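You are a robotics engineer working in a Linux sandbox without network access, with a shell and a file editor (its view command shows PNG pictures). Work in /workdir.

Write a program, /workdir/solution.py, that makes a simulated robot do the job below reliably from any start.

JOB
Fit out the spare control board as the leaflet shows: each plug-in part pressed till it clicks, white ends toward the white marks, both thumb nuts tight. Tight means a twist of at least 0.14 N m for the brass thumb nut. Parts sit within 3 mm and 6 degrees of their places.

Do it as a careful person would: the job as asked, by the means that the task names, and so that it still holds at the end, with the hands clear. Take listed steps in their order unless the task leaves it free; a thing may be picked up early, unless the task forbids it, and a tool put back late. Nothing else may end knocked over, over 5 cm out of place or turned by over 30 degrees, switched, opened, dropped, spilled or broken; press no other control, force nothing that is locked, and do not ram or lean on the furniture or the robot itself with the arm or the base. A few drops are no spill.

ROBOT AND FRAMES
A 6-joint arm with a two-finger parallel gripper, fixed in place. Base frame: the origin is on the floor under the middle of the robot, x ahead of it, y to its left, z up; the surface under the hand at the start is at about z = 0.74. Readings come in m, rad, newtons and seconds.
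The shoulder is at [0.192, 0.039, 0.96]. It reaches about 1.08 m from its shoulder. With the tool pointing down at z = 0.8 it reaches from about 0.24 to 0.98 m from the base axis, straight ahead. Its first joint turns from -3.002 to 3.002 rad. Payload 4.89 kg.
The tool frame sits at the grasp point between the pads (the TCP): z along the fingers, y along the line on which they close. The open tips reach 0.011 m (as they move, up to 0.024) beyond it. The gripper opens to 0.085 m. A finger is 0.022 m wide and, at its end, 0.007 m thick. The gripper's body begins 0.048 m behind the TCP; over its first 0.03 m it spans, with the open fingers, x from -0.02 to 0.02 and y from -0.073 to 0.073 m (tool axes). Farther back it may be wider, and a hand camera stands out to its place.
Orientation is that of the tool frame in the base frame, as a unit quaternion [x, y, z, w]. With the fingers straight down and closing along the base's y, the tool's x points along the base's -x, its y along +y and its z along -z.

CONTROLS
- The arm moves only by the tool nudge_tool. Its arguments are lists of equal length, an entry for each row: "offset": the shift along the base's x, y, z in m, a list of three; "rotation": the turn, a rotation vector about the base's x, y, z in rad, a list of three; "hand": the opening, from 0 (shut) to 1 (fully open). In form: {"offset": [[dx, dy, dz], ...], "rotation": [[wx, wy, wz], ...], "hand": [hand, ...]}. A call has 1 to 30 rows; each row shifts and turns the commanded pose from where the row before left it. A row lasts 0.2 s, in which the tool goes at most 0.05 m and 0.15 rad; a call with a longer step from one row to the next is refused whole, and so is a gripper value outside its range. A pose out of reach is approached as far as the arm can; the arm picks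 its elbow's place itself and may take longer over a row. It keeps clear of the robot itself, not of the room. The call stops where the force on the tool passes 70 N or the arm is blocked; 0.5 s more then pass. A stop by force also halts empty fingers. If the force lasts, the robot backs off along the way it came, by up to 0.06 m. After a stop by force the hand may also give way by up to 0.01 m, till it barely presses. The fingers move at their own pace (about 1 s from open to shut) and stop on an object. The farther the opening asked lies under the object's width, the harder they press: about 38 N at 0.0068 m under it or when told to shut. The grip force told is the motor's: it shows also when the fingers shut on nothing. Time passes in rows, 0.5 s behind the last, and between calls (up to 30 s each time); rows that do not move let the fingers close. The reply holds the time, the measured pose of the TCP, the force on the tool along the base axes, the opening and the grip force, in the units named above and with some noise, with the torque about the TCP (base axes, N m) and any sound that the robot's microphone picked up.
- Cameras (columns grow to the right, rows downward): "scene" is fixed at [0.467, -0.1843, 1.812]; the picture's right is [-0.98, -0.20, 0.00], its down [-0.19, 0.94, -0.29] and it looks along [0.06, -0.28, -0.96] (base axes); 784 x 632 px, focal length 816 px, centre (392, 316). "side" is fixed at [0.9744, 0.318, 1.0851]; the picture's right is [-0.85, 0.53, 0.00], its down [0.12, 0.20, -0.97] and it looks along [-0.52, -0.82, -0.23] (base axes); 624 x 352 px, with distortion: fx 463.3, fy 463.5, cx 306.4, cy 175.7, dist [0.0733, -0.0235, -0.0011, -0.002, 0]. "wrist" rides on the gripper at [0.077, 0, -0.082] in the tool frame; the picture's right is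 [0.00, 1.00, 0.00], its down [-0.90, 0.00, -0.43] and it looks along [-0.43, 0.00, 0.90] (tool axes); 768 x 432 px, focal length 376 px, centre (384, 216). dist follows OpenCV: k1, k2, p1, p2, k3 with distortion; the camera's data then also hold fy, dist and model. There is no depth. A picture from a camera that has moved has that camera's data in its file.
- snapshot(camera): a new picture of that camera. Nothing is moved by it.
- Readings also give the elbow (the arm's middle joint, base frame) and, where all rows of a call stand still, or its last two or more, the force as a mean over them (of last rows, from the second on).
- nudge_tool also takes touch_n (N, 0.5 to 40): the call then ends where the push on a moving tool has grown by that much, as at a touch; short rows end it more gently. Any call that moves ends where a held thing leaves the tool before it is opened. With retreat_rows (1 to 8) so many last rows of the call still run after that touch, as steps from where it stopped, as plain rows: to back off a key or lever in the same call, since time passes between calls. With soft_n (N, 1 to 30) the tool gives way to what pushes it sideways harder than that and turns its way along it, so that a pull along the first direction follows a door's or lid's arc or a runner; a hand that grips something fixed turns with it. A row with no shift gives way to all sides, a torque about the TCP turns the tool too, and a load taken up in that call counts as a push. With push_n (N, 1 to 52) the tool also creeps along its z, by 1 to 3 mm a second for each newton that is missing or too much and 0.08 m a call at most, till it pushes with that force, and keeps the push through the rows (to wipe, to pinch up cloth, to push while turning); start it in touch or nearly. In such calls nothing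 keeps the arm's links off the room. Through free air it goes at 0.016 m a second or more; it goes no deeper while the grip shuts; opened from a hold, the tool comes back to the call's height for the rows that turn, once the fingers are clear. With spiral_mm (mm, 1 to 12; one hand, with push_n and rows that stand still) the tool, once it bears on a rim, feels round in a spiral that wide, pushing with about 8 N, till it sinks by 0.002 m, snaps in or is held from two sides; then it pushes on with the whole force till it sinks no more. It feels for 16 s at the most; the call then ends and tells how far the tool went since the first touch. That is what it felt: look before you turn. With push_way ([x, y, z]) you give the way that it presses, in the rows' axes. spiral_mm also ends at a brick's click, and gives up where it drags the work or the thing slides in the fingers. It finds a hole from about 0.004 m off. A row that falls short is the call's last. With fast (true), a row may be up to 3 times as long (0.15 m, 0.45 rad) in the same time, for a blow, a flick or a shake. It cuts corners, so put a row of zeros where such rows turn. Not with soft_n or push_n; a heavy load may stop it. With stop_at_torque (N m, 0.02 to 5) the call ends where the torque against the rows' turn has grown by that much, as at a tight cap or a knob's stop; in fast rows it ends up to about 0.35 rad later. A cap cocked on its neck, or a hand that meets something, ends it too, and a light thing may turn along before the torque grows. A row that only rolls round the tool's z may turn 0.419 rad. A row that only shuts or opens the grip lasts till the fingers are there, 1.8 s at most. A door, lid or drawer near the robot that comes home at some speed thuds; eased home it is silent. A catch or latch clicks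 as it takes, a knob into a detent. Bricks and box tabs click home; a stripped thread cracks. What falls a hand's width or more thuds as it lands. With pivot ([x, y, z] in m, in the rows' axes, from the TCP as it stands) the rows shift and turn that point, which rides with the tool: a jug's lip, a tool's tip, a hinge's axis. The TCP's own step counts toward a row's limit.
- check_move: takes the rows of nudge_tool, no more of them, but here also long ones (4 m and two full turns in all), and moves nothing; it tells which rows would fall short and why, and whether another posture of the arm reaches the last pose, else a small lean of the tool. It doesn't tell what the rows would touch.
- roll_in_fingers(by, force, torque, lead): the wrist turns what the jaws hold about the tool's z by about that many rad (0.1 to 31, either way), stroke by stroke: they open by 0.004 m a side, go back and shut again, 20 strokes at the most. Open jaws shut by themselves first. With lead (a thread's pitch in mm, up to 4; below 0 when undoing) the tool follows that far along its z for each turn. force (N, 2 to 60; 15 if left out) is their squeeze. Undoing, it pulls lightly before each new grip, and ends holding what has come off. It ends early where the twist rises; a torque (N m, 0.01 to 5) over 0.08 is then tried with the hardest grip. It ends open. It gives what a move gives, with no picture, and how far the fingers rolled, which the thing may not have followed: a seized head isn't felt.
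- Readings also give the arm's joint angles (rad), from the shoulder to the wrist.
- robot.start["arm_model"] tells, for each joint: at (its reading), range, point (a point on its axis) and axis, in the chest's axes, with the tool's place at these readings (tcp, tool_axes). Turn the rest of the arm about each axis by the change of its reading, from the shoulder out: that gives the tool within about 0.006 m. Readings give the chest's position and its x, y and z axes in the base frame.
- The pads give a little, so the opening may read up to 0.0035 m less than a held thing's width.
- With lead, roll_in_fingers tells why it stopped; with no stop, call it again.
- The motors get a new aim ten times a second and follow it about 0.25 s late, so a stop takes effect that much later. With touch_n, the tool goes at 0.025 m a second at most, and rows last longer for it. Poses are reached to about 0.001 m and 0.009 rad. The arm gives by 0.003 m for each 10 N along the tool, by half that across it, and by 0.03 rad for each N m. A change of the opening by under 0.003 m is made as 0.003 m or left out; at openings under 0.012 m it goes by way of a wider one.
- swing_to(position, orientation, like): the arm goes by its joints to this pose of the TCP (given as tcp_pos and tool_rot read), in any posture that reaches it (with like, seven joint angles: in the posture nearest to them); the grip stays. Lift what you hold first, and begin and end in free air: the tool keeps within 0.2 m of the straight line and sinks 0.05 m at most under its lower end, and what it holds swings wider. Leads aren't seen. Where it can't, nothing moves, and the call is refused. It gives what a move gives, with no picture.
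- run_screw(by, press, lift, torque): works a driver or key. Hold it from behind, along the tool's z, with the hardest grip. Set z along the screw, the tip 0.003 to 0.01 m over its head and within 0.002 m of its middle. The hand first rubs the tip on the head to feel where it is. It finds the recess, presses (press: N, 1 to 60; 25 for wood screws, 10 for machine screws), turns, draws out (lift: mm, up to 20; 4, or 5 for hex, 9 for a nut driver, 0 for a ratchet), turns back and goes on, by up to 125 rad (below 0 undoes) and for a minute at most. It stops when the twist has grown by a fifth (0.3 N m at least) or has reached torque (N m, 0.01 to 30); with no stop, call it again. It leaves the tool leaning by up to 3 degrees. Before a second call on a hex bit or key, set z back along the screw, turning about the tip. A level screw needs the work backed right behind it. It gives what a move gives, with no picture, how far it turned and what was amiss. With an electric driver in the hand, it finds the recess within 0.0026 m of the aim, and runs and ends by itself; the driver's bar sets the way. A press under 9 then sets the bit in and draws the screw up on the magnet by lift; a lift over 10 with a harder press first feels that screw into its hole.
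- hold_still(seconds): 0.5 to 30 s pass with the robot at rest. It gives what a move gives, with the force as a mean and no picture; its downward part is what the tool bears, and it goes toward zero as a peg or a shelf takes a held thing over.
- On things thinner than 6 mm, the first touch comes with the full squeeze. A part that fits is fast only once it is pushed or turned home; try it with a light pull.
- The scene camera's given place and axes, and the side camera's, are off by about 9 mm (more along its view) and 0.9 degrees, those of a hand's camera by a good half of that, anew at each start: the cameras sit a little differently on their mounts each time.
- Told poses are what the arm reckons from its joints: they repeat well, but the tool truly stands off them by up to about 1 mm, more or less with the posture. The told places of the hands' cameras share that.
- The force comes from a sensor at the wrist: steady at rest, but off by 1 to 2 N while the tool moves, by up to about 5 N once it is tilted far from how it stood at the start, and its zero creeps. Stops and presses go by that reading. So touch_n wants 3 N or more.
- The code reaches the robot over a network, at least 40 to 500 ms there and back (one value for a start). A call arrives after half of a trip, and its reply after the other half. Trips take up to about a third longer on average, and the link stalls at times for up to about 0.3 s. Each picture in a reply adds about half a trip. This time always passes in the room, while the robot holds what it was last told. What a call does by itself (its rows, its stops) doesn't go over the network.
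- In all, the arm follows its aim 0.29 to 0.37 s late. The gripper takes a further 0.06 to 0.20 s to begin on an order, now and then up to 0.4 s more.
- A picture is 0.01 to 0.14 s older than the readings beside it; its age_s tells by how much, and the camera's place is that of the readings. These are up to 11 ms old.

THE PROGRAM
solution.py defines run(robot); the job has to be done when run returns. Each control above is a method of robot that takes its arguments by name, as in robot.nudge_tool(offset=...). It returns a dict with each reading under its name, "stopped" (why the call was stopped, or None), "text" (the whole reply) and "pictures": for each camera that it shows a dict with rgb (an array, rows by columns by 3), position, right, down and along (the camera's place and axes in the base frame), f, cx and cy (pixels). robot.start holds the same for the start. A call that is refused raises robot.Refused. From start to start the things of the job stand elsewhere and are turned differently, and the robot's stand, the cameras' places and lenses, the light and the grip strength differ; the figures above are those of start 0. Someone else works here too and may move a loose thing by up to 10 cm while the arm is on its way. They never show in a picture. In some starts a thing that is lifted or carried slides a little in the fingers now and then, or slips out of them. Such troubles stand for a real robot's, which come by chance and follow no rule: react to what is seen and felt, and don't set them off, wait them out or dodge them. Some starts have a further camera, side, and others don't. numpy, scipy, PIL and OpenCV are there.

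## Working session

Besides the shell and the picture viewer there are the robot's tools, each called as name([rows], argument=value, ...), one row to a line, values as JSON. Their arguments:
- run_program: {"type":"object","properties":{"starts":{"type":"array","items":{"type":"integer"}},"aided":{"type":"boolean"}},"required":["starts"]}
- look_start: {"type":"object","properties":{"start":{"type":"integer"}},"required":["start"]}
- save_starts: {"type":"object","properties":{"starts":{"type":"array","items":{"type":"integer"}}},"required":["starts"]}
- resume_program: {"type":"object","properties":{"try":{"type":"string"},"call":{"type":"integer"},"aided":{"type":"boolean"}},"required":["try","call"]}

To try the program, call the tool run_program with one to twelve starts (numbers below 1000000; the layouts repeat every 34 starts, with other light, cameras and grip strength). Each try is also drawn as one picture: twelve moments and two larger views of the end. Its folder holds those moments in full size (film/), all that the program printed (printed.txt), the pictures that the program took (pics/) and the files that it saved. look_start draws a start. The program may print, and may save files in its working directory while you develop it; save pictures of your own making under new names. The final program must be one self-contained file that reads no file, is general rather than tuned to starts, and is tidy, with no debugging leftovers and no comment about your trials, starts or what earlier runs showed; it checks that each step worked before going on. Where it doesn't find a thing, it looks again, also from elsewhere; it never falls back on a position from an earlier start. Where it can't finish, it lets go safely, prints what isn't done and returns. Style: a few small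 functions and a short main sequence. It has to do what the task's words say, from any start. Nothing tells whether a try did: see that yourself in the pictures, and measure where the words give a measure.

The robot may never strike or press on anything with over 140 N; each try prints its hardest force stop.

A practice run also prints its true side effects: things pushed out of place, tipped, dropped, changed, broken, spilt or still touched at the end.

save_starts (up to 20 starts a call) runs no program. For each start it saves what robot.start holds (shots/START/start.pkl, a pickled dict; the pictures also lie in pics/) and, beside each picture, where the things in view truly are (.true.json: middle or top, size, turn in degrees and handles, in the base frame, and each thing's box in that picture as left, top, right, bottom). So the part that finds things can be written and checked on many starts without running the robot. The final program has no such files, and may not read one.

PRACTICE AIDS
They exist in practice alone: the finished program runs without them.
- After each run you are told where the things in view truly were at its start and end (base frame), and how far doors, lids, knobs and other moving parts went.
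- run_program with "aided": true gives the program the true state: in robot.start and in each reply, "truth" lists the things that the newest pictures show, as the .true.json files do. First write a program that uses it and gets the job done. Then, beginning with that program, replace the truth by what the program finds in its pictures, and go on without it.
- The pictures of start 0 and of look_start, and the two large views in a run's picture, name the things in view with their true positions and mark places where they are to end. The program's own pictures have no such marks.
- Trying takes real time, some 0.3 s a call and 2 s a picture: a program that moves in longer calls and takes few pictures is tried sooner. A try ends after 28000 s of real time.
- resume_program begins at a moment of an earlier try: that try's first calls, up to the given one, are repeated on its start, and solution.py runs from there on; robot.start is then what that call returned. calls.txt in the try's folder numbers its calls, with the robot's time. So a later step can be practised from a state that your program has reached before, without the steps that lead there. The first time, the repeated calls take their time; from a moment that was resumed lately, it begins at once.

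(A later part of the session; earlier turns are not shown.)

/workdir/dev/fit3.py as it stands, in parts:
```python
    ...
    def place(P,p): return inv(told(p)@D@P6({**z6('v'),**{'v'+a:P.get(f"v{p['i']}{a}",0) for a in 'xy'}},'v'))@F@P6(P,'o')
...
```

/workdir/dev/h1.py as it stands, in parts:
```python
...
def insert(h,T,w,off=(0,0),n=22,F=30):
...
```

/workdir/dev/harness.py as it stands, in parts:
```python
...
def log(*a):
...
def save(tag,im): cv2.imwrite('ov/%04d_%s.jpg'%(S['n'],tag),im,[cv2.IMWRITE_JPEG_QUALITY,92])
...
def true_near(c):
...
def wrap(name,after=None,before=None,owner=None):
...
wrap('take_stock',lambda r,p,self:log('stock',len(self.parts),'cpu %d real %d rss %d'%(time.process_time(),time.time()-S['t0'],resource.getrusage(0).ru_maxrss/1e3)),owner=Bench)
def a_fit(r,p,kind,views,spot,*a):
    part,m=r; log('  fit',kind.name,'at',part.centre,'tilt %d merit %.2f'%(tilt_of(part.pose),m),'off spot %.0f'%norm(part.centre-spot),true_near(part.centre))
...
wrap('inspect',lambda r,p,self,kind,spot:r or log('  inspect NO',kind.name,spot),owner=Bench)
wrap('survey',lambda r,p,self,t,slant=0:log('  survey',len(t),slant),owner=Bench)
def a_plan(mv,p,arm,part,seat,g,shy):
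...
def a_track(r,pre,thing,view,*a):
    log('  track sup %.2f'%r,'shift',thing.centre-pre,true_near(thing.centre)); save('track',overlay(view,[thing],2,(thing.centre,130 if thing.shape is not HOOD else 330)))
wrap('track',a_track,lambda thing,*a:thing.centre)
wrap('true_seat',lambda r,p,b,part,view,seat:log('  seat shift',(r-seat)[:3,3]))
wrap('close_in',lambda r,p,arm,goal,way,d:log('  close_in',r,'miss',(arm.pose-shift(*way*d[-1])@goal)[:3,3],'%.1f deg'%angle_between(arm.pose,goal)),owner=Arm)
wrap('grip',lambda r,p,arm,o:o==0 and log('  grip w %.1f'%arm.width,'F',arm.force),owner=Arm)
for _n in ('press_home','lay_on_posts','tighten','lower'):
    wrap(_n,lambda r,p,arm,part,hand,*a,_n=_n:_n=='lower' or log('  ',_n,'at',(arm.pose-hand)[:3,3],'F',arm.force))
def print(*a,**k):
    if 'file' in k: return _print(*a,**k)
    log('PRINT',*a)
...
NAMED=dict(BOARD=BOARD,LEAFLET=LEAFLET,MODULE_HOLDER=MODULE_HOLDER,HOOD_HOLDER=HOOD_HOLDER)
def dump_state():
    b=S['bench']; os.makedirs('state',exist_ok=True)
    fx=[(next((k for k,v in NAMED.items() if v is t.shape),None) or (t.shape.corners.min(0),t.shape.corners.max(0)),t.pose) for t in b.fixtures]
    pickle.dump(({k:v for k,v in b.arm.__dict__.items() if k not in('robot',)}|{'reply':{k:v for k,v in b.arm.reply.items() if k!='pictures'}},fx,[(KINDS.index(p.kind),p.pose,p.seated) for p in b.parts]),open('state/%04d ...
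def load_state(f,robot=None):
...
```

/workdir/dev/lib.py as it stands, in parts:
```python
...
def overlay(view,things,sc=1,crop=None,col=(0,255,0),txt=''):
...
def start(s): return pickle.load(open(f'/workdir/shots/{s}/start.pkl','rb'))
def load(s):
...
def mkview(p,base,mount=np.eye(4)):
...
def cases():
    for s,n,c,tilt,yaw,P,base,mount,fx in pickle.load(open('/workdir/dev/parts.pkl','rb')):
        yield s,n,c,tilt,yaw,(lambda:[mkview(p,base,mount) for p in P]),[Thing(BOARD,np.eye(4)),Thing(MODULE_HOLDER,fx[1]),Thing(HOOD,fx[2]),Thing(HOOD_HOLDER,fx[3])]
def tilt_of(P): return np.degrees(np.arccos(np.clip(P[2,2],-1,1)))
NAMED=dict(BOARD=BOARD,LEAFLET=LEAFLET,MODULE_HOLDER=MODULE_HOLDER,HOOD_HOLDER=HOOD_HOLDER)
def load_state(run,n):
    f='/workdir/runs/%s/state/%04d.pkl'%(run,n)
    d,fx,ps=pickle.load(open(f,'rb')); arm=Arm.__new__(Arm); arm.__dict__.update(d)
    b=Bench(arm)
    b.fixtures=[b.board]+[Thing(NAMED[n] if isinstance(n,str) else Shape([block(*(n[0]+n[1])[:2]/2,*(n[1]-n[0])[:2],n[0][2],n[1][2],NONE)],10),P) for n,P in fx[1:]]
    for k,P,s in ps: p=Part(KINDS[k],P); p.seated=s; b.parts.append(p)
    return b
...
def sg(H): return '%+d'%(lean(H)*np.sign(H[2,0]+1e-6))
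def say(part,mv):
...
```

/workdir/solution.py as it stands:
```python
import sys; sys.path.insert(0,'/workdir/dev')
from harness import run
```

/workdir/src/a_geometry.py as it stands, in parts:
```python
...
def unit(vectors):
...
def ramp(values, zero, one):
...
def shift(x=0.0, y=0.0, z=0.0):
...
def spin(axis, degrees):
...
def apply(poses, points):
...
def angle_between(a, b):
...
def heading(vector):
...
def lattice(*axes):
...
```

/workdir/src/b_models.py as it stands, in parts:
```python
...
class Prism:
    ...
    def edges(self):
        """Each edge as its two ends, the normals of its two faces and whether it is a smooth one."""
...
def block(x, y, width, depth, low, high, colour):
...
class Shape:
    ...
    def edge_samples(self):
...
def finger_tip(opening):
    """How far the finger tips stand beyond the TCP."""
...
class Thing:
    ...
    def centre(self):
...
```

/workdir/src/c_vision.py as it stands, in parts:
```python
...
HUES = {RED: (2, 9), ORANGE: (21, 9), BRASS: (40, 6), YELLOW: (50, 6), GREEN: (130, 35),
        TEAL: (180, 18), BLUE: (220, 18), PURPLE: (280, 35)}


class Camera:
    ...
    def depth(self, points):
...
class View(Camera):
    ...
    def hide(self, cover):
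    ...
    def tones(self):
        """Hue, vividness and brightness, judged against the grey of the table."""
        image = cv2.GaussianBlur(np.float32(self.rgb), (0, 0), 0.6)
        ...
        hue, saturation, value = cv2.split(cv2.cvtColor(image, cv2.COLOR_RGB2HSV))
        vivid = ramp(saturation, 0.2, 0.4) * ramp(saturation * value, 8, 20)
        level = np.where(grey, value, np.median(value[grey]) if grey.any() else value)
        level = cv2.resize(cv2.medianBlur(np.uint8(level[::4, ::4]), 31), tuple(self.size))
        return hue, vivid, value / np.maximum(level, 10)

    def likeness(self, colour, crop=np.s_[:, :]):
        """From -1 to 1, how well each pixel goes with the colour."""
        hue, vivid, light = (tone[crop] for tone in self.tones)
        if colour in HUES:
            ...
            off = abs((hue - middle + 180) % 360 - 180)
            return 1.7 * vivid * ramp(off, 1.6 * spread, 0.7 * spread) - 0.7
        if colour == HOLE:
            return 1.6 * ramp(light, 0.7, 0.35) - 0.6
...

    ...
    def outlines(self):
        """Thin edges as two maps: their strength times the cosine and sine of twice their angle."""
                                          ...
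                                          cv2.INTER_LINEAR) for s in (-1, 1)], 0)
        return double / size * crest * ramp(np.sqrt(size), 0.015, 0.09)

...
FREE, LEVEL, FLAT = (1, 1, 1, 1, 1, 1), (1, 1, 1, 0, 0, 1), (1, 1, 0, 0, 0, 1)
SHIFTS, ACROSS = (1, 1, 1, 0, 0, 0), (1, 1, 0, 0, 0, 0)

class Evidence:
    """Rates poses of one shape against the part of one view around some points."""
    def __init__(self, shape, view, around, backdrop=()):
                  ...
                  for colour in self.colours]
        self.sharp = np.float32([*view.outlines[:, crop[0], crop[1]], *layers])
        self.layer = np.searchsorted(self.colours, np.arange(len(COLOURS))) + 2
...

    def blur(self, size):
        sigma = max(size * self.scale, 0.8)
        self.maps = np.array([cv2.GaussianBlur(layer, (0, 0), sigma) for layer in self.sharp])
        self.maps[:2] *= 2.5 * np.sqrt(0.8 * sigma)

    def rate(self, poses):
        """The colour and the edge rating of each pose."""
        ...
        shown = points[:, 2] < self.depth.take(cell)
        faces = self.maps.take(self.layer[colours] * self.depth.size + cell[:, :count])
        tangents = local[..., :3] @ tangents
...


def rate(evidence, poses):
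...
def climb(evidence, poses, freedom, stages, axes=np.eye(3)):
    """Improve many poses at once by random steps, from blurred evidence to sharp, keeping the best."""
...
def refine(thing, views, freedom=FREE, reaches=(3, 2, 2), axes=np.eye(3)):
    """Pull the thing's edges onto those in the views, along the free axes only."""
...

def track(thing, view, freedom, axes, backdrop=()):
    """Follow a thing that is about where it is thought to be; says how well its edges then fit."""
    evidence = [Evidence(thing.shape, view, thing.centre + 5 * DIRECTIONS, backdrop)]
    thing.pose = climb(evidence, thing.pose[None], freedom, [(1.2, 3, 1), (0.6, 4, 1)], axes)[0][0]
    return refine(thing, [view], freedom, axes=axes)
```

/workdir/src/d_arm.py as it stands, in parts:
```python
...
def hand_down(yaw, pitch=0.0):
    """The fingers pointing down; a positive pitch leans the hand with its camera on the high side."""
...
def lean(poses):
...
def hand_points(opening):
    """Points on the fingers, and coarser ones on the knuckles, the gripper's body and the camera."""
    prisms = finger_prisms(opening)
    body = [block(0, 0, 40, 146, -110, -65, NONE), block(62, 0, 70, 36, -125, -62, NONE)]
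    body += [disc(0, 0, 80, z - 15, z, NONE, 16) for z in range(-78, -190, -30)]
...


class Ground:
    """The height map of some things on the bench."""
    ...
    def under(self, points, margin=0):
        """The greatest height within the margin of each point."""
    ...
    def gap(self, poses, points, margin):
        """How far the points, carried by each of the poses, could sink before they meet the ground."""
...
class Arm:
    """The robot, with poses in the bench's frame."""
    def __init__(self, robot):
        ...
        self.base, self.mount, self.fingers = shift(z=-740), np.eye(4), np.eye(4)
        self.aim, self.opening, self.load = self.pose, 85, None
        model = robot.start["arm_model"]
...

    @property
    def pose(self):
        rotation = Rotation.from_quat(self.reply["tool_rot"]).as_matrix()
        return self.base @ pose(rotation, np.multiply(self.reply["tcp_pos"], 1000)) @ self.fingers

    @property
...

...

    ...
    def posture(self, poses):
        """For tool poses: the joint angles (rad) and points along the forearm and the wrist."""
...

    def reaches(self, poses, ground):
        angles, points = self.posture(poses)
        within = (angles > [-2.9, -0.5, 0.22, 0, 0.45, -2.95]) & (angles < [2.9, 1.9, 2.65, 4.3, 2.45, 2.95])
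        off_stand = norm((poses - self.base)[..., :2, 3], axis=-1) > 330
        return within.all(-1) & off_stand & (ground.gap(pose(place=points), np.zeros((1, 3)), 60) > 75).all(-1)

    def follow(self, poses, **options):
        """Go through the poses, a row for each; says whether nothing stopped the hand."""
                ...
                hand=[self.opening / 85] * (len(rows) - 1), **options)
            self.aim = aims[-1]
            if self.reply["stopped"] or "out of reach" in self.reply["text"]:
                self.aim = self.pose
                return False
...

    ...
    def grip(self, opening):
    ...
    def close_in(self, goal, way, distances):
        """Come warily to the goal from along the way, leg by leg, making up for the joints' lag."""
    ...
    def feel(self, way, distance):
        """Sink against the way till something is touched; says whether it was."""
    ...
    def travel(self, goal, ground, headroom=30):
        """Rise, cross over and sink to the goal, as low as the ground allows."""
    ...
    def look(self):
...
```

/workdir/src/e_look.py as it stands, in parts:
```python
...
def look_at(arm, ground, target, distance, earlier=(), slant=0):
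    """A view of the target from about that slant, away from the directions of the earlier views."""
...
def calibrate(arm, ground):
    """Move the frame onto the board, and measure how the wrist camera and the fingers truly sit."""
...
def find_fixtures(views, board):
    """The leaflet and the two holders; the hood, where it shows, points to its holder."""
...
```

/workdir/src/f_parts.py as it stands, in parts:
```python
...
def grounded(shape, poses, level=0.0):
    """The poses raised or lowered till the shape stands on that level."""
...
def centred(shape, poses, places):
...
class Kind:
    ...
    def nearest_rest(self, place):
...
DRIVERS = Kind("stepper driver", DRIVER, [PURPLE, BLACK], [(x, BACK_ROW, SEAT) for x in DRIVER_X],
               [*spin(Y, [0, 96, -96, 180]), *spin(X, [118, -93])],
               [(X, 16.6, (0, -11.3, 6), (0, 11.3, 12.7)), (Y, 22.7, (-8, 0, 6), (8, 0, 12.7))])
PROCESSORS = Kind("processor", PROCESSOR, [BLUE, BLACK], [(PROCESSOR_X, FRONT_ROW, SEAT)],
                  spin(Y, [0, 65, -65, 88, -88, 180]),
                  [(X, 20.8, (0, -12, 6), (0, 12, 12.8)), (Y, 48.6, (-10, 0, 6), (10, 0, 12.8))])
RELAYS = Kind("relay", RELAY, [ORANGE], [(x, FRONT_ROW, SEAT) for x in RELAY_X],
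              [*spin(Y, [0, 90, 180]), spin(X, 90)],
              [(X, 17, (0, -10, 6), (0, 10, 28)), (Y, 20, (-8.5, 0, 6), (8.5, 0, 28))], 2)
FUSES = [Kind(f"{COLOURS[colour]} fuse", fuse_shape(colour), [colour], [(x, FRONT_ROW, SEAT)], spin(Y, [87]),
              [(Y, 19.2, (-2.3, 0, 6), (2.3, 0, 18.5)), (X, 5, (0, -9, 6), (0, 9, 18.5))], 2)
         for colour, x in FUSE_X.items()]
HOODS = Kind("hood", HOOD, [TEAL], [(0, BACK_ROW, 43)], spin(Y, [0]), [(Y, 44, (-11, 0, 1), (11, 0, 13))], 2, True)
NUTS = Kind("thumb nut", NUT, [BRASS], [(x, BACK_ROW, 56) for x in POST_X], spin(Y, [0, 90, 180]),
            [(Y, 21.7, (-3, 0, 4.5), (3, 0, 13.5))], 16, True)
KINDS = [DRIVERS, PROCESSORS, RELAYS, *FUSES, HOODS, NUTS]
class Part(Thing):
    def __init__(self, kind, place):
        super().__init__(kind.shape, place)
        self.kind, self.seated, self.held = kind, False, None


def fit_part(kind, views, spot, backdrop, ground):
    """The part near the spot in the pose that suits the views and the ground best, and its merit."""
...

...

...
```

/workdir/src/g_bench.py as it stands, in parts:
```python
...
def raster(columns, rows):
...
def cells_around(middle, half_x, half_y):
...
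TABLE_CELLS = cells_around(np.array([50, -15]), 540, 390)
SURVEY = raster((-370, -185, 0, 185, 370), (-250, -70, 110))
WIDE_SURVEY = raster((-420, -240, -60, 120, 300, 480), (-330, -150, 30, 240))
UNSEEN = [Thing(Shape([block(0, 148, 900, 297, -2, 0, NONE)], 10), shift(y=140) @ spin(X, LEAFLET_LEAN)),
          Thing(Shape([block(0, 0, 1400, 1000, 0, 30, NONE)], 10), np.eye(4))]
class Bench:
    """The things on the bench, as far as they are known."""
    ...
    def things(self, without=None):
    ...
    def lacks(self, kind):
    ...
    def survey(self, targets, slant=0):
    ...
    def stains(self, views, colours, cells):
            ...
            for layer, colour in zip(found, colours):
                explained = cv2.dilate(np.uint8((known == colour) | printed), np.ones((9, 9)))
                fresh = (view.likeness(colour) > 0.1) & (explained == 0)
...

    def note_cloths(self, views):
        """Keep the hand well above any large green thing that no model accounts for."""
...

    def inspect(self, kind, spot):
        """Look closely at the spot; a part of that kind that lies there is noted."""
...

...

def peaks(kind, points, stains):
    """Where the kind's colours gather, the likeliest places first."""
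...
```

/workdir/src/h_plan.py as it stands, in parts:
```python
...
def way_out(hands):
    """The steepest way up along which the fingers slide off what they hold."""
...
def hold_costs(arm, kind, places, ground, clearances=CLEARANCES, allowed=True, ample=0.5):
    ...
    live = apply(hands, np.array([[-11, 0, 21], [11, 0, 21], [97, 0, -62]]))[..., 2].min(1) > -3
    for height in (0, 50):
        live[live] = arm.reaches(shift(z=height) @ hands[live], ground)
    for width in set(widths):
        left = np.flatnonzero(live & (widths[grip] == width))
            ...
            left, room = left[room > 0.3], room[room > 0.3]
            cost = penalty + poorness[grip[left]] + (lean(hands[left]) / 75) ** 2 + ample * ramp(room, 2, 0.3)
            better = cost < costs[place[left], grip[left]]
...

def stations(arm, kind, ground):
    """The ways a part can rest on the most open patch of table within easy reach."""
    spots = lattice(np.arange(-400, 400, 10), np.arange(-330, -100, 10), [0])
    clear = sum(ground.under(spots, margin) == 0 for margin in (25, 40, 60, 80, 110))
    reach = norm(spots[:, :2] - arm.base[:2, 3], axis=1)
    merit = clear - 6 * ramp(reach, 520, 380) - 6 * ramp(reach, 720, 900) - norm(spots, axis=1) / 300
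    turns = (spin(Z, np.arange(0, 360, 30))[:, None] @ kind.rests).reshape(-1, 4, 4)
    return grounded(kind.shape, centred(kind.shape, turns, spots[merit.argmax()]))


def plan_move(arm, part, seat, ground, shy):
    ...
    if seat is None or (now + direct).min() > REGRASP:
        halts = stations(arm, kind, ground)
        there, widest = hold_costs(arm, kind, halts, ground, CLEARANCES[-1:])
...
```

View /tmp/a.png

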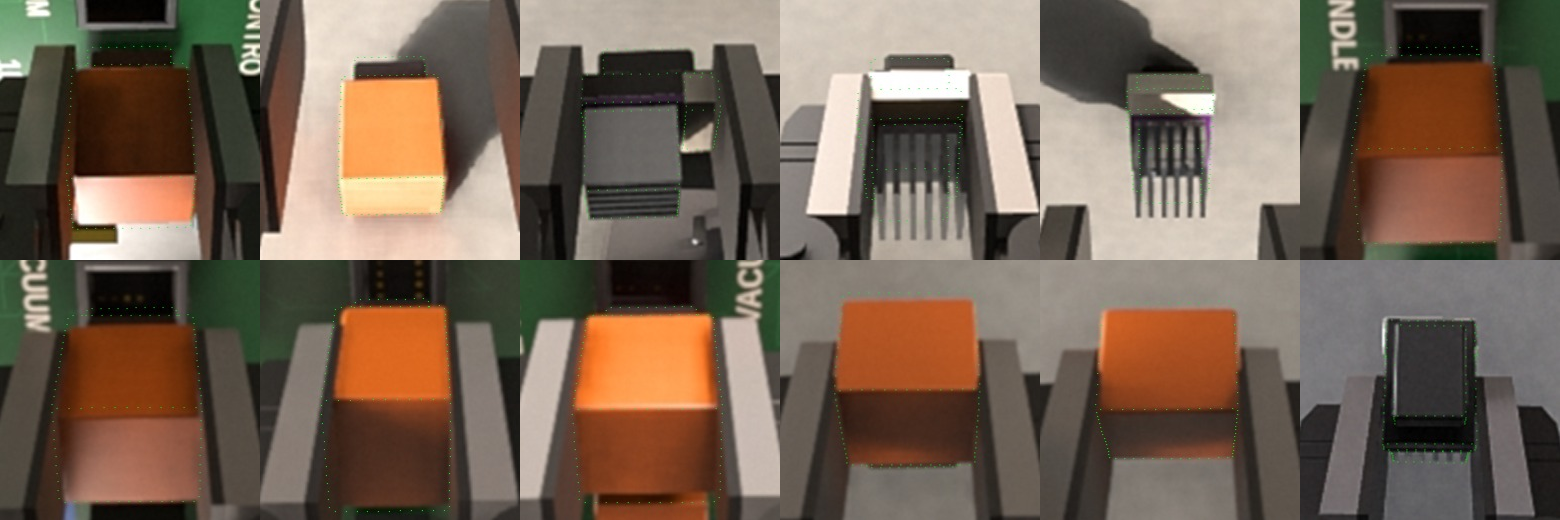

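```bash
cd /workdir && cat > dev/ed.py <<'E'
def sub(f,a,b):
    f='/workdir/src/'+f if not f.startswith('/') else f
    s=open(f).read(); assert s.count(a)>=1,(f,a); open(f,'w').write(s.replace(a,b,1))
E
cd dev && python3 - <<'E'
from ed import sub
# vision
sub('c_vision.py','''        vivid = ramp(saturation, 0.2, 0.4) * ramp(saturation * value, 8, 20)
''','''        vivid = ramp(saturation, 0.2, 0.4) * ramp(saturation * value, 8, 20)
        glare = ramp(value, 245, 253) * ramp(saturation, 0.05, 0.15)
''')
sub('c_vision.py','''        """Hue, vividness and brightness, judged against the grey of the table."""''','''        """Hue, vividness, brightness and coloured glare, judged against the grey of the table."""''')
sub('c_vision.py','return hue, vivid, value / np.maximum(level, 10)','return hue, vivid, value / np.maximum(level, 10), glare')
sub('c_vision.py','hue, vivid, light = (tone','hue, vivid, light, glare = (tone')
sub('c_vision.py','''            return 1.7 * vivid * ramp(off, 1.6 * spread, 0.7 * spread) - 0.7
''','''            bleached = 0.75 * glare * (hue > middle) * (hue < 66) * (colour != RED)
            return 1.7 * np.maximum(vivid * ramp(off, 1.6 * spread, 0.7 * spread), bleached) - 0.7
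''')
sub('c_vision.py','''SHIFTS, ACROSS = (1, 1, 1, 0, 0, 0), (1, 1, 0, 0, 0, 0)''','''SHIFTS, ACROSS, UP_DOWN = (1, 1, 1, 0, 0, 0), (1, 1, 0, 0, 0, 0), (0, 1, 0, 0, 0, 0)''')
sub('c_vision.py','''def track(thing, view, freedom, axes, backdrop=()):
    """Follow a thing that is about where it is thought to be; says how well its edges then fit."""
    evidence = [Evidence(thing.shape, view, thing.centre + 5 * DIRECTIONS, backdrop)]
    thing.pose = climb(evidence, thing.pose[None], freedom, [(1.2, 3, 1), (0.6, 4, 1)], axes)[0][0]
    return refine(thing, [view], freedom, axes=axes)
''','''def track(thing, view, freedom, backdrop=()):
    """Follow a thing across the view; says how far it has gone, or infinity if it does not show."""
    axes, before = view.pose[:3, :3], thing.centre
    evidence = [Evidence(thing.shape, view, before + 5 * DIRECTIONS, backdrop)]
    moved = climb(evidence, thing.pose[None], freedom, [(1.2, 3, 1), (0.6, 4, 1)], axes)[0][0]
    guesses = [Thing(thing.shape, thing.pose), Thing(thing.shape, moved)]
    support = np.array([refine(guess, [view], freedom, axes=axes) for guess in guesses])
    if support.max() < 0.33:
        return np.inf
    thing.pose = guesses[np.argmax(support + [0.06, 0])].pose
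    return norm(thing.centre - before)
''')
# arm
sub('d_arm.py','''    body = [block(0, 0, 40, 146, -110, -65, NONE),''','''    body = [block(0, 0, 40, 130 + opening / 5, -110, -65, NONE),''')
sub('d_arm.py','''    def reaches(self, poses, ground):
        angles, points = self.posture(poses)
        within = (angles > [-2.9, -0.5, 0.22, 0, 0.45, -2.95]) & (angles < [2.9, 1.9, 2.65, 4.3, 2.45, 2.95])
        off_stand = norm((poses - self.base)[..., :2, 3], axis=-1) > 330
        return within.all(-1) & off_stand & (ground.gap(pose(place=points), np.zeros((1, 3)), 60) > 75).all(-1)
''','''    def slack(self, poses, ground):
        """Roughly how many rad each pose is from a joint's stop, the robot's stand or the ground."""
        angles, points = self.posture(poses)
        joints = np.minimum(angles - [-2.9, -0.5, 0.22, 0, 0.45, -2.95], [2.9, 1.9, 2.65, 4.3, 2.45, 2.95] - angles)
        off_stand = norm((poses - self.base)[..., :2, 3], axis=-1) - 330
        off_ground = ground.gap(pose(place=points), np.zeros((1, 3)), 60).min(-1) - 75
        return np.minimum(joints.min(-1), np.minimum(off_stand, off_ground) / 100)

    def reaches(self, poses, ground):
        return self.slack(poses, ground) > 0
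''')
sub('d_arm.py','''self.aim, self.opening, self.load = self.pose, 85, None''','''self.aim, self.opening, self.load, self.clicks = self.pose, 85, None, 0''')
sub('d_arm.py','''            self.aim = aims[-1]
''','''            self.aim = aims[-1]
            self.clicks += "snap" in self.reply["text"]
''')
sub('d_arm.py','''    @property
    def force(self):
        return self.base[:3, :3] @ self.reply["wrist_force"]

''','')
# parts
s=open('../src/f_parts.py').read()
i=s.index('def fit_part')
s=s[:i]+'''def fit_part(kind, views, spot, backdrop, ground, expected=None):
    """The part near the spot in the pose that best suits the views, the ground and what was expected."""
    shape, rough = kind.shape, max(3, kind.shape.radius / 15)
    evidence = [Evidence(shape, view, spot + 12 * DIRECTIONS, backdrop) for view in views]

    def search(turns, freedom, count):
        seeds = centred(shape, turns, spot + RANDOM.normal(0, rough, (len(turns), 3)))
        seeds = seeds if freedom is FREE else grounded(shape, seeds, ground.under(spot, int(shape.radius / 7)))
        stages = [(rough, 4, 40 * count), (rough / 1.5, 7, 15 * count), (1.2, 9, 4 * count), (0.6, 10, count)]
        return [Part(kind, found) for found in climb(evidence, seeds, freedom, stages)[0]]

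    tumbled = search(pose(Rotation.random(2000, RANDOM).as_matrix()), FREE, 8)
    resting = [Part(kind, kind.nearest_rest(tumbled[0].pose))]
    resting += [search(spin(Z, np.arange(0, 360, 3)) @ rest, FLAT, 1)[0] for rest in kind.rests]
    resting += [] if expected is None else [Part(kind, expected)]
    fits = tumbled + resting
    merit = np.array([refine(fit, views, LEVEL if fit in resting else FREE) for fit in fits])
    poses = np.array([fit.pose for fit in fits])
    for each in evidence:
        each.blur(0)
    on_level = np.ptp(ground.under(apply(poses, shape.edge_samples[0]), 2), axis=1) < 1
    gaps = ground.gap(poses, shape.edge_samples[0], 0)
    merit += rate(evidence, poses) + [fit in resting for fit in fits] * (0.1 + 0.4 * on_level)
    merit -= 0.3 * ramp(abs(gaps), 1.5, 3.5) + 0.5 * ramp(abs(gaps), 7, 12)
    if expected is not None:
        merit += 0.4 * ramp(angle_between(poses, expected), 25, 10)
    best = merit.argmax()
    if on_level[best] and abs(gaps[best]) < 2:
        fits[best].pose = shift(z=-gaps[best]) @ poses[best]
    fits[best].merit = merit[best]
    return fits[best]
'''
s=s.replace("self.kind, self.seated, self.held = kind, False, None","self.kind, self.merit, self.held, self.seated = kind, 0.0, None, False")
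open('../src/f_parts.py','w').write(s)
# bench
s=open('../src/g_bench.py').read()
i=s.index('    def inspect'); j=s.index('def peaks')
s=s[:i]+'''    def inspect(self, kind, spot, expected=None):
        """Look closely at the spot from three sides; gives the part of that kind that fits best, if any."""
        ground, size = self.ground(), max(kind.shape.radius, 28)
        distance = max(150, 2 * size)
        views = [look_at(self.arm, ground, spot, distance)]
        points, stains = self.stains(views, kind.colours, cells_around(spot, 1.5 * size, 1.5 * size))
        nearby = [peak for peak in peaks(kind, points, stains) if norm((peak - spot)[:2]) < size]
        if not nearby and expected is None:
            return None
        spot = nearby[0] if nearby else spot
        for _ in range(2):
            views.append(look_at(self.arm, ground, spot, distance, views, 35))
        return fit_part(kind, views, spot, self.things(), ground, expected)

    def admit(self, part, least):
        """Note a part that fits well enough, is lacking and has its place to itself."""
        if part and part.merit > least and self.lacks(part.kind):
            if all(norm(other.centre - part.centre) > 9 for other in self.parts):
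                self.parts.append(part)

    def search(self, kinds, views, least=LIKELY):
        """Inspect the places where the views hint at lacking parts; doubtful finds count last."""
        finds = []
        for kind in filter(self.lacks, kinds):
            points, stains = self.stains(views, kind.colours, TABLE_CELLS)
            for spot in peaks(kind, points, stains)[:len(kind.seats) + 4]:
                near = [part for part in self.parts + finds if norm((part.centre - spot)[:2]) < 16]
                if self.lacks(kind) and not any(part.kind is kind for part in near):
                    finds += filter(None, [self.inspect(kind, spot)])
                    self.admit(finds[-1] if finds else None, SURE)
        for part in sorted(finds, key=lambda part: -part.merit):
            self.admit(part, least)

    def find_lacking(self, kinds, *rounds, least=LIKELY):
        for targets, slant in (*rounds, (SURVEY, 25)):
            if any(map(self.lacks, kinds)):
                self.search(kinds, self.survey(targets, slant), least)
        if any(map(self.lacks, kinds)):
            self.search(kinds, self.survey(WIDE_SURVEY))

    def find_again(self, part, least=LIKELY):
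        """Forget where the part was and look for it, first there, then round about, then everywhere."""
        self.parts.remove(part)
        spot, level = part.centre, self.ground().under(part.centre, 8)
        lying = spot[2] < level + part.shape.radius
        spot[2] = spot[2] if lying else level + 8
        self.admit(self.inspect(part.kind, spot, part.pose if lying else None), least)
        around = [spot * [1, 1, 0] + offset for offset in raster((-50, 50), (-50, 50))]
        self.find_lacking([part.kind], (around, 0), (SURVEY, 0), least=least)

    def take_stock(self):
        views = self.survey(SURVEY)
        self.fixtures = [self.board, *find_fixtures(views, self.board)]
        self.note_cloths(views)
        plainest_first = [HOODS, PROCESSORS, RELAYS, NUTS, *FUSES, DRIVERS]
        self.search(plainest_first, views)
        self.find_lacking(plainest_first)


'''+s[j:]
s=s.replace('''UNSEEN = [''','''SURE, LIKELY = 2.45, 1.4
UNSEEN = [''',1)
s=s.replace('''                explained = cv2.dilate(np.uint8((known == colour) | printed), np.ones((9, 9)))''','''                akin = np.isin(known, WARM) if colour in WARM else known == colour
                explained = cv2.dilate(np.uint8(akin | printed), np.ones((9, 9)))''')
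open('../src/g_bench.py','w').write(s)
sub('c_vision.py','''        TEAL: (180, 18), BLUE: (220, 18), PURPLE: (280, 35)}
''','''        TEAL: (180, 18), BLUE: (220, 18), PURPLE: (280, 35)}
WARM = (ORANGE, BRASS, YELLOW)
''')
sub('c_vision.py','(colour != RED)','(colour in WARM)')
# plan
sub('h_plan.py','''    for height in (0, 50):
        live[live] = arm.reaches(shift(z=height) @ hands[live], ground)
''','''    slack = live - 0.5
    for height in (0, 50):
        slack[live] = np.minimum(slack[live], arm.slack(shift(z=height) @ hands[live], ground))
        live = slack > 0
    strain = poorness[grip] + (lean(hands) / 75) ** 2 + 0.5 * ramp(slack, 0.15, 0)
''')
sub('h_plan.py','''cost = penalty + poorness[grip[left]] + (lean(hands[left]) / 75) ** 2 + ample * ramp(room, 2, 0.3)''','''cost = penalty + strain[left] + ample * ramp(room, 2, 0.3)''')
sub('h_plan.py','''def stations(arm, kind, ground):
    """The ways a part can rest on the most open patch of table within easy reach."""
    spots = lattice(np.arange(-400, 400, 10), np.arange(-330, -100, 10), [0])
    clear = sum(ground.under(spots, margin) == 0 for margin in (25, 40, 60, 80, 110))
    reach = norm(spots[:, :2] - arm.base[:2, 3], axis=1)
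    merit = clear - 6 * ramp(reach, 520, 380) - 6 * ramp(reach, 720, 900) - norm(spots, axis=1) / 300
    turns = (spin(Z, np.arange(0, 360, 30))[:, None] @ kind.rests).reshape(-1, 4, 4)
    return grounded(kind.shape, centred(kind.shape, turns, spots[merit.argmax()]))
''','''def openness(arm, places, ground):
    """How free of other things the places are, and how handy for the arm."""
    reach = norm(places[:, :2] - arm.base[:2, 3], axis=1)
    clear = sum(ground.under(places, margin) == 0 for margin in (25, 40, 60, 80, 110))
    return clear - 6 * ramp(reach, 520, 380) - 6 * ramp(reach, 740, 1200) - 3 * ramp(reach, 740, 900)


def stations(arm, part, ground):
    """The ways a part can rest on an open patch of table, well away from the table's edges."""
    spots = lattice(np.arange(-350, 400, 10), np.arange(-280, -100, 10), [0])
    detour = norm(spots, axis=1) + norm(spots - part.centre, axis=1)
    spot = spots[(openness(arm, spots, ground) - detour / 300).argmax()]
    turns = (spin(Z, np.arange(0, 360, 30))[:, None] @ part.kind.rests).reshape(-1, 4, 4)
    return grounded(part.shape, centred(part.shape, turns, spot))
''')
sub('h_plan.py','halts = stations(arm, kind, ground)','halts = stations(arm, part, ground)')
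open('../src/h_plan.py','a').write('''

def finger_strokes(arm, part, ground, way, length):
    """Of the strokes of one finger that push the part that far along the way, the best: its two
    ends and the jaws' opening; None where there is no room for any."""
    own, best = Ground([part]), (-np.inf, None)
    behind = ((part.centre - apply(part.pose, part.shape.corners)) @ way).max()
    turn, pitch, aside, back = lattice(np.arange(0, 360, 30), np.arange(-45, 46, 15), (-6, 0, 6), (2, 5, 10)).T
    for opening, half_thickness, finger in ((0, 7.5, 0), (60, 3.75, 33.75)):
        hands = hand_down(heading(way) + turn, pitch)
        lead = abs(way @ hands[:, :3, :2]) @ [11, half_thickness] + back
        hands[:, :3, 3] = (part.centre - np.outer(behind + lead, way) + np.outer(aside, np.cross(Z, way))
                           - hands[:, :3, :3] @ [0, finger, finger_tip(opening)])
        strokes = pose(place=np.multiply.outer(np.outer(np.linspace(0, 1, 6), length + back), way)) @ hands
        strokes[..., 2, 3] += 1.5 - ground.room(strokes, opening, 2).min(0)
        touching = pose(place=np.outer(back + 6, way)) @ strokes[0]
        bite = -own.gap(touching, hand_points(opening)[0], 0)
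        usable = (bite > 2.5) & (own.room(strokes[0], opening, 1) > 0) & arm.reaches(strokes, ground).all(0)
        merit = np.where(usable, np.minimum(bite, 8) - abs(aside) / 3 - abs(pitch) / 20 - back / 5, -np.inf)
        if merit.max() > best[0]:
            best = merit.max(), (*strokes[[0, -1], merit.argmax()], opening)
    return best[1]


def plan_shove(arm, part, ground):
    """A finger stroke that pushes the part toward where it is easier to grip, or None."""
    bearing, lengths = lattice(np.arange(0, 360, 15), (10, 22, 40)).T
    ways = spin(Z, bearing)[:, :3, 0]
    trails = pose(place=np.multiply.outer(np.linspace(0, 1, 10), ways * lengths[:, None])) @ part.pose
    gaps = ground.gap(trails, part.shape.edge_samples[0], 0)
    free = np.flatnonzero(gaps.min(0) > min(gaps[0, 0], 0) - 1.5)
    ends = trails[-1, free]
    merit = (openness(arm, apply(ends, part.shape.centre[None])[:, 0], ground) + lengths[free] / 40
             - hold_costs(arm, part.kind, ends, ground)[0].min(1, initial=8) + RANDOM.uniform(size=len(free)))
    strokes = (finger_strokes(arm, part, ground, ways[i], lengths[i]) for i in free[np.argsort(-merit)])
    return next(filter(None, strokes), None)
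''')
E
cat > /workdir/src/i_work.py <<'E'


# ---------------------------------------------------------------- handling a part

class Setback(Exception):
    """A step did not go as planned."""


def require(condition, trouble):
    if not condition:
        raise Setback(trouble)


def on_stud(part):
    return part.kind is NUTS and any(norm((part.pose - seat)[:3, 3] / [3, 3, 8]) < 1 for seat in NUTS.seats)


def turn_nut(arm, way):
    """Screw the nut in the jaws down till it is tight (way 1) or up till it is off (way -1)."""
    for _ in range(6):
        arm.reply = arm.robot.roll_in_fingers(by=25 * way, force=30, torque=0.25 if way > 0 else 0.6, lead=0.8 * way)
        arm.aim, arm.opening = arm.pose, arm.width
        if way > 0 and "torque asked" in (arm.reply["stopped"] or ""):
            return
        if way < 0 and arm.width < 24:
            return arm.grip(0)
    raise Setback("it does not turn as it should")


def pick_up(bench, part, move):
    """Grip the part and lift it; gives its place in the hand as it was planned."""
    arm, ground, way = bench.arm, bench.ground(part), way_out(move.hand)
    held = inv(move.hand) @ part.pose
    arm.opening = move.opening
    require(arm.travel(shift(*way * 35) @ move.hand, bench.ground()), "the way to it is barred")
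    require(track(part, arm.look(), ACROSS, bench.things(part)) < 3.5, "it does not lie where it did")
    hand = part.pose @ inv(held)
    room = ground.room(move.hand, move.opening, 0)
    if room < 3 and ground.room(move.hand, move.opening, 2) > room - 0.5:
        require(arm.close_in(hand, way, (15, 7, 3)), "the fingers met something")
        if arm.feel(way, 6 + room):
            arm.move(shift(z=room) @ arm.aim)
        hand[2, 3] = arm.pose[2, 3]
    else:
        require(arm.close_in(hand, way, (15, 6, 2, 0)), "the fingers met something")
    miss = (inv(arm.pose) @ hand)[:3, 3] * [1, 0, 1]
    arm.grip(0)
    require(abs(arm.width - move.width) < 2.5, "the jaws did not close on it squarely")
    if on_stud(part):
        turn_nut(arm, -1)
    part.held = shift(*miss) @ held
    arm.load = apply(part.held, part.shape.corners)
    require(arm.move(shift(*way * 35) @ arm.aim, 7), "it did not come up")
    return held


def carry(bench, part, goal):
    """Bring the part over its goal; gives the view from there and how far it has slid in the fingers."""
    arm = bench.arm
    arrived = arm.travel(shift(z=20) @ goal @ inv(part.held), bench.ground(part))
    require(arrived and arm.width > 2, "it was lost on the way")
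    view = arm.look()
    part.pose = arm.pose @ part.held
    slid = track(part, view, UP_DOWN)
    part.held = inv(arm.pose) @ part.pose
    return view, slid


def release(arm, part, opening):
    part.pose, part.held, arm.load = arm.pose @ part.held, None, None
    arm.move(arm.pose)
    arm.grip(opening)
    arm.move(shift(z=40) @ arm.aim, 8)


def lower(arm, part, hand, opening):
    """Set the held part down by touch."""
    if arm.close_in(hand, Z, (12, 5)):
        arm.feel(Z, 12)
    release(arm, part, opening)


def true_seat(bench, view, seat):
    """The seat as this close view has it."""
    board = Thing(BOARD, np.eye(4))
    view.hide(view.cover + bench.parts)
    support = refine(board, [view], LEVEL, (5, 3, 2, 2))
    seen = board.pose @ seat
    return seen if support > 0.35 and norm((seen - seat)[:3, 3]) < 3 else seat


def press_home(arm, hand):
    clicks = arm.clicks
    arm.close_in(hand, Z, (14, 10, 7.5))
    for force in (22, 22, 30):
        if arm.clicks == clicks and arm.width > 2:
            arm.follow([arm.aim] * 3, push_n=force, push_way=[0, 0, -1], spiral_mm=3)
            arm.aim = arm.pose
    require(arm.clicks > clicks, "it did not click")


def lay_on_posts(arm, kind, hand):
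    if arm.close_in(hand, Z, (16, 13, 11.5)):
        arm.feel(Z, 15)
    require(arm.pose[2, 3] - hand[2, 3] < (2.5 if kind is HOODS else 7.8), "it caught on a stud")
    require(arm.width > 2, "it fell from the fingers")


def confirm(bench, part, seat):
    """See that the part sits in the seat: at a glance where a click has told so, else from three sides."""
    part.pose = seat
    if part.kind.on_posts or track(part, bench.arm.look(), ACROSS) > 2:
        bench.parts.remove(part)
        fit = bench.inspect(part.kind, apply(seat, part.shape.centre), seat)
        bench.parts.append(part)
        require(norm(fit.centre - apply(seat, part.shape.centre)) < 2, "it does not sit in its place")
    part.pose, part.seated = seat, True


def carry_out(bench, part, move):
    arm = bench.arm
    goal = move.goal @ pick_up(bench, part, move)
    view, slid = carry(bench, part, goal)
    if not move.to_seat:
        return lower(arm, part, goal @ inv(part.held), move.release)
    require(slid < 2.5, "it has slid in the fingers")
    hand = true_seat(bench, view, goal) @ inv(part.held)
    if part.kind.on_posts:
        lay_on_posts(arm, part.kind, hand)
    else:
        press_home(arm, hand)
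    if part.kind is NUTS:
        turn_nut(arm, 1)
    release(arm, part, max(move.release, arm.width))
    confirm(bench, part, goal)


def shove(bench, part):
    """Push the part with a finger to where the jaws have more room."""
    arm = bench.arm
    stroke = plan_shove(arm, part, bench.ground(part))
    require(stroke, "the fingers find no room at it")
    start, end, arm.opening = stroke
    require(arm.travel(shift(z=30) @ start, bench.ground()), "the way to it is barred")
    require(arm.close_in(start, Z, (15, 6, 2, 0)), "the fingers met something")
    arm.move(end @ inv(start) @ arm.aim, 4, touch_n=6)
    part.pose = shift(*(arm.pose - start)[:2, 3] * 0.8) @ part.pose
    arm.move(shift(*unit((start - end)[:3, 3]) * 2) @ arm.aim)
    arm.move(shift(z=35) @ arm.aim, 8)


def recover(bench, part):
    """After a setback: lay down what the hand still holds, and get the hand clear."""
    arm, ground = bench.arm, bench.ground(part)
    if part.held is not None and arm.opening == 0 and arm.width > 2:
        arm.move(shift(z=25) @ arm.pose, 5)
        hands = stations(arm, part, ground) @ inv(part.held)
        merit = 100 * arm.reaches(hands, ground) + 10 * ground.room(hands, arm.width, 3).clip(-30, 0) - lean(hands) / 10
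        if arm.width > 2 and arm.travel(shift(z=25) @ hands[merit.argmax()], ground):
            return lower(arm, part, hands[merit.argmax()], arm.width + 10)
    if part.held is not None:
        release(arm, part, arm.width + 4)
    else:
        arm.grip(max(arm.opening, arm.width + 4))
        arm.move(shift(*way_out(arm.aim) * 35) @ arm.aim, 7)


# ---------------------------------------------------------------- the job

def on_board(part):
    return not part.seated and (abs(part.centre[:2]) < [133, 86]).all()


def bring(bench, kind, seat, wanted=lambda part: not part.seated):
    """Bring a wanted part of the kind to the seat, or with no seat onto the table; says whether it got there."""
    arm, setbacks = bench.arm, 0
    for _ in range(24):
        parts = sorted((part for part in bench.parts if part.kind is kind and wanted(part)),
                       key=lambda part: norm(part.centre - arm.pose[:3, 3]))
        if not parts:
            return seat is None
        moves = ((part, plan_move(arm, part, seat, bench.ground(part), 0.5 * setbacks)) for part in parts)
        part, move = next((pair for pair in moves if pair[1]), (parts[setbacks % len(parts)], None))
        try:
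            if move is None or (setbacks % 4 == 3 and not kind.on_posts):
                shove(bench, part)
            else:
                carry_out(bench, part, move)
            setbacks = 0
        except Setback as trouble:
            print(f"{kind.name}: {trouble}")
            setbacks += 1
            recover(bench, part)
        if part.seated:
            return True
        bench.find_again(part, SURE if setbacks % 3 == 2 else LIKELY)
    return False


def fit_out(bench):
    """Work through the leaflet's steps; gives the names of the parts that are not in place."""
    for kind in KINDS:
        bring(bench, kind, None, on_board)
    undone = []
    for kind in KINDS:
        for seat in kind.seats[sum(part.seated and part.kind is kind for part in bench.parts):]:
            if (kind.on_posts and undone) or not bring(bench, kind, seat):
                undone.append(kind.name)
    return undone


def run(robot):
    arm = Arm(robot)
    bench = Bench(arm)
    if not calibrate(arm, bench.ground()):
        print("Nothing is done: the control board was not found.")
        return
    bench.take_stock()
    undone = fit_out(bench)
    arm.move(shift(z=100) @ arm.aim)
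    print("Not done: " + ", ".join(undone) if undone else "The board is fitted out.")
E
python3 - <<'E'
import sys; sys.path.insert(0,'/workdir/dev')
from ed import sub
H='/workdir/dev/harness.py'
s=open(H).read()
i=s.index('def a_fit'); j=s.index("wrap('survey'")
s=s[:i]+'''os.makedirs('fits',exist_ok=True)
def a_fit(part,p,kind,views,spot,backdrop,ground,expected=None):
    log('  fit',kind.name,'at',part.centre,'tilt %d merit %.2f'%(tilt_of(part.pose),part.merit),'off %.0f'%norm(part.centre-spot),true_near(part.centre))
    save('fit',np.hstack([overlay(v,[part],1.5,(part.centre,130 if kind is not HOODS else 330)) for v in views]))
    dump_state('fits',dict(kind=KINDS.index(kind),spot=spot,expected=expected,pose=part.pose,merit=part.merit,truth=S['truth'],
        views=[dict(jpg=cv2.imencode('.jpg',v.rgb,[cv2.IMWRITE_JPEG_QUALITY,97,cv2.IMWRITE_JPEG_SAMPLING_FACTOR,0x111111])[1],pose=v.pose,focal=v.focal,middle=v.middle,hand=v.cover[0].pose,width=v.width) for v in views]))
wrap('fit_part',a_fit)
wrap('look',lambda v,p,arm:setattr(v,'width',arm.width),owner=Arm)
wrap('inspect',lambda r,p,self,kind,spot,*a:r or log('  inspect NO',kind.name,spot),owner=Bench)
'''+s[j:]
s=s.replace("log('  track sup %.2f'%r,","log('  track %.1f'%r,")
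s=s.replace("lambda r,p,b,part,view,seat:","lambda r,p,b,view,seat:")
s=s.replace("'F',arm.force),owner=Arm)","'F',np.array(arm.reply['wrist_force'])),owner=Arm)")
i=s.index("for _n in ('press_home'"); j=s.index('def print')
s=s[:i]+'''for _n in ('press_home','lay_on_posts'):
    wrap(_n,lambda r,p,arm,*a,_n=_n:log('  ',_n,'at',(arm.pose-a[-1])[:3,3]))
wrap('plan_shove',lambda r,p,arm,part,g:log('SHOVE',part.kind.name,part.centre,r and (sg(r[0]),(r[1]-r[0])[:2,3],r[2])))
'''+s[j:]
s=s.replace('''def dump_state():
    b=S['bench']; os.makedirs('state',exist_ok=True)''','''def dump_state(folder='state',extra=None):
    b=S['bench']; os.makedirs(folder,exist_ok=True)''')
s=s.replace("for p in b.parts]),open('state/%04d.pkl'%S['n'],'wb'))","for p in b.parts],extra),open(folder+'/%04d.pkl'%S['n'],'wb'))")
s=s.replace("d,fx,ps=pickle.load(open(f,'rb')); arm=Arm.__new__(Arm);","d,fx,ps=pickle.load(open(f,'rb'))[:3]; arm=Arm.__new__(Arm); arm.clicks=0;")
s=s.replace("if k!='pictures'}","if k not in('pictures','truth')}")
open(H,'w').write(s)
sub('/workdir/dev/lib.py',"def load_state(run,n):\n    f='/workdir/runs/%s/state/%04d.pkl'%(run,n)\n    d,fx,ps=pickle.load(open(f,'rb'));","def load_state(run,n,folder='state'):\n    f='/workdir/runs/%s/%s/%04d.pkl'%(run,folder,n)\n    d,fx,ps,*ex=pickle.load(open(f,'rb'));")
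sub('/workdir/dev/lib.py',"    b=Bench(arm)\n    b.fixtures","    b=Bench(arm); b.extra=ex and ex[0]\n    b.fixtures")
E
cat > t17.py <<'E'
from lib import *
b=load_state('017_start3',2678); arm=b.arm; p=near(b,-367,148); g=b.ground(p)
t0=time.time(); say(p,plan_move(arm,p,p.kind.seats[0],g,0)); print(time.time()-t0)
for i in range(3):
    t0=time.time(); r=plan_shove(arm,p,g); print(sg(r[0]),r[0][:3,3],(r[1]-r[0])[:2,3],r[2],time.time()-t0)
    p.pose=shift(*(r[1]-r[0])[:2,3]*.8)@p.pose; say(p,plan_move(arm,p,p.kind.seats[0],g,0))
E
python3 t17.py
```

```text
NONE
1.6058611869812012
+45 [-353.29  167.65   26.42] [-12.94 -48.3 ] 0 0.7132513523101807
PLAN processor [-378.  110.    8.] tilt 0 pick +29 w21+12 -> +29 +12 rest0 [-240. -240.] tip [0.   4.85 7.  ]
-29 [-338.46  118.44   27.99] [-43.3 -25. ] 0 0.8737752437591553
PLAN processor [-412.   90.    8.] tilt 0 pick -29 w21+12 -> -29 +12 rest0 [-240. -240.] tip [0.   4.85 7.  ]
-29 [-378.32  131.83   23.47] [  0. -42.] 60 0.848020076751709
PLAN processor [-412.   56.    8.] tilt 0 pick -19 w21+12 -> -20 +12 rest0 [-240. -240.] tip [0.   1.54 5.17]
```

```bash
cd /workdir && free -m; nproc; ls -l --time-style=full-iso runs/012_*/solution.py runs/012_*/data.pkl | awk '{print $7,$9}' | cut -c1-8,19- | paste - - ; cd dev; python3 - <<'E'
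from ed import sub
sub('h_plan.py','''    """How free of other things the places are, and how handy for the arm."""''','''    """How free of other things the places are, how handy for the arm and how far from the table's edges."""''')
sub('h_plan.py','''    return clear - 6 * ramp(reach, 520, 380) - 6 * ramp(reach, 740, 1200) - 3 * ramp(reach, 740, 900)
''','''    awkward = np.interp(reach, [380, 520, 740, 900, 1200], [6, 0, 0, 5, 9])
    return clear - awkward - 8 * ramp(abs(places[:, 0]), 350, 450) - 8 * ramp(places[:, 1], -280, -360)
''')
sub('h_plan.py','''open patch of table, well away from the table's edges."""''','''open patch of table."""''')
E
```

```text
               total        used        free      shared  buff/cache   available
Mem:            3984         362        3553          13         299        3622
Swap:              0           0           0
2
17:22:17 runs/012_start36/data.pkl	17:21:03 runs/012_start36/solution.py
17:22:01 runs/012_start37/data.pkl	17:20:45 runs/012_start37/solution.py
17:21:50 runs/012_start40/data.pkl	17:20:44 runs/012_start40/solution.py
17:22:16 runs/012_start42/data.pkl	17:21:01 runs/012_start42/solution.py
17:22:04 runs/012_start44/data.pkl	17:20:47 runs/012_start44/solution.py
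17:21:56 runs/012_start48/data.pkl	17:20:47 runs/012_start48/solution.py
17:22:32 runs/012_start50/data.pkl	17:21:23 runs/012_start50/solution.py
17:22:24 runs/012_start53/data.pkl	17:21:21 runs/012_start53/solution.py
17:22:22 runs/012_start58/data.pkl	17:21:05 runs/012_start58/solution.py
17:22:19 runs/012_start61/data.pkl	17:21:05 runs/012_start61/solution.py
17:22:34 runs/012_start64/data.pkl	17:21:19 runs/012_start64/solution.py
17:22:34 runs/012_start65/data.pkl	17:21:22 runs/012_start65/solution.py
```

```bash
cd /workdir/dev && cat > t15.py <<'E'
from lib import *
import resource
rss=lambda:'rss %d t %.1f'%(resource.getrusage(0).ru_maxrss/1e3,time.process_time())
C=pickle.load(open('cal.pkl','rb'))
class R: pass
print(rss())
s=48; d=load(s); base,mount,_=C[s]; V=[mkview(p,base,mount) for p in d['shots'] if p['tag']=='survey']; del d
r=R(); r.start=start(s%34); arm=Arm(r); arm.base=base; b=Bench(arm); print(rss())
b.fixtures=[b.board,*find_fixtures(V,b.board)]; print(rss(),[t.pose[:2,3] for t in b.fixtures])
b.note_cloths(V); print(rss())
for k in KINDS:
    p,st=b.stains(V,k.colours,TABLE_CELLS); print(k.name,np.array(peaks(k,p,st))[:7,:2].tolist(),rss())
v=V[0]; print([a.dtype for a in v.tones],v.outlines.dtype)
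E
python3 t15.py; python3 - <<'E'
from ed import sub
sub('c_vision.py','return hue, vivid, value / np.maximum(level, 10), glare','return np.float16([hue, vivid, value / np.maximum(level, 10), glare])')
sub('c_vision.py','hue, vivid, light, glare = (tone[crop] for tone in self.tones)','hue, vivid, light, glare = (np.float32(tone[crop]) for tone in self.tones)')
sub('c_vision.py','return double / size * crest * ramp(np.sqrt(size), 0.015, 0.09)','return np.float16(double / size * crest * ramp(np.sqrt(size), 0.015, 0.09))')
sub('c_vision.py','self.sharp = np.float32([','self.sharp = np.float16([')
sub('c_vision.py','''        self.maps = np.array([cv2.GaussianBlur(layer, (0, 0), sigma) for layer in self.sharp])
        self.maps[:2] *= 2.5 * np.sqrt(0.8 * sigma)
''','''        maps = np.array([cv2.GaussianBlur(layer, (0, 0), sigma) for layer in np.float32(self.sharp)])
        maps[:2] *= 2.5 * np.sqrt(0.8 * sigma)
        self.maps = np.float16(maps)
''')
sub('c_vision.py','faces = self.maps.take(self.layer[colours] * self.depth.size + cell[:, :count])','faces = np.float32(self.maps.take(self.layer[colours] * self.depth.size + cell[:, :count]))')
E
python3 t15.py
```

```text
rss 101 t 0.6
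rss 135 t 0.7
rss 321 t 10.5 [array([0., 0.]), array([ 33.75, 165.89]), array([-240.23,   -5.49]), array([291.03, -66.13])]
rss 321 t 11.2
stepper driver [[-152.0, 83.0], [-220.0, 175.0], [-96.0, 115.0], [-50.0, -105.0], [248.0, -145.0], [316.0, 15.0], [-66.0, -99.0]] rss 321 t 11.8
processor [[-392.0, -27.0], [4.0, -131.0], [248.0, -147.0], [318.0, 17.0], [-66.0, -99.0], [-144.0, 75.0], [422.0, 179.0]] rss 321 t 12.5
relay [[-340.0, 21.0], [-72.0, -197.0], [58.0, -51.0], [-78.0, -21.0], [-20.0, -27.0], [16.0, -27.0]] rss 321 t 13.1
red fuse [[82.0, -157.0]] rss 321 t 13.7
blue fuse [[-390.0, -25.0], [4.0, -131.0], [-420.0, -29.0]] rss 321 t 14.3
yellow fuse [[-12.0, 91.0], [152.0, 37.0], [76.0, -9.0]] rss 321 t 15.0
hood [[324.0, -67.0], [86.0, -51.0]] rss 321 t 15.7
thumb nut [[68.0, -7.0], [158.0, 35.0], [-10.0, 91.0], [-72.0, -39.0], [-20.0, -29.0]] rss 321 t 16.3
[dtype('float32'), dtype('float32'), dtype('float32'), dtype('float32')] float32
rss 101 t 0.5
rss 135 t 0.6
rss 261 t 13.2 [array([0., 0.]), array([ 33.75, 165.89]), array([-240.23,   -5.49]), array([290.97, -66.24])]
rss 261 t 13.9
stepper driver [[-152.0, 83.0], [-220.0, 175.0], [-96.0, 115.0], [-50.0, -105.0], [248.0, -145.0], [316.0, 15.0], [-66.0, -99.0]] rss 261 t 14.6
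processor [[-392.0, -27.0], [4.0, -131.0], [248.0, -147.0], [318.0, 17.0], [-66.0, -99.0], [-144.0, 75.0], [422.0, 179.0]] rss 261 t 15.3
relay [[-340.0, 21.0], [-72.0, -197.0], [58.0, -51.0], [-78.0, -21.0], [-20.0, -27.0], [16.0, -27.0]] rss 261 t 16.0
red fuse [[82.0, -157.0]] rss 261 t 16.7
blue fuse [[-390.0, -25.0], [4.0, -131.0], [-420.0, -29.0]] rss 261 t 17.4
yellow fuse [[-12.0, 91.0], [152.0, 37.0], [76.0, -9.0]] rss 261 t 18.0
hood [[324.0, -67.0], [86.0, -51.0]] rss 261 t 18.8
thumb nut [[68.0, -7.0], [158.0, 35.0], [-10.0, 91.0], [-72.0, -39.0], [-20.0, -29.0]] rss 261 t 19.5
[dtype('float16'), dtype('float16'), dtype('float16'), dtype('float16')] float16
```

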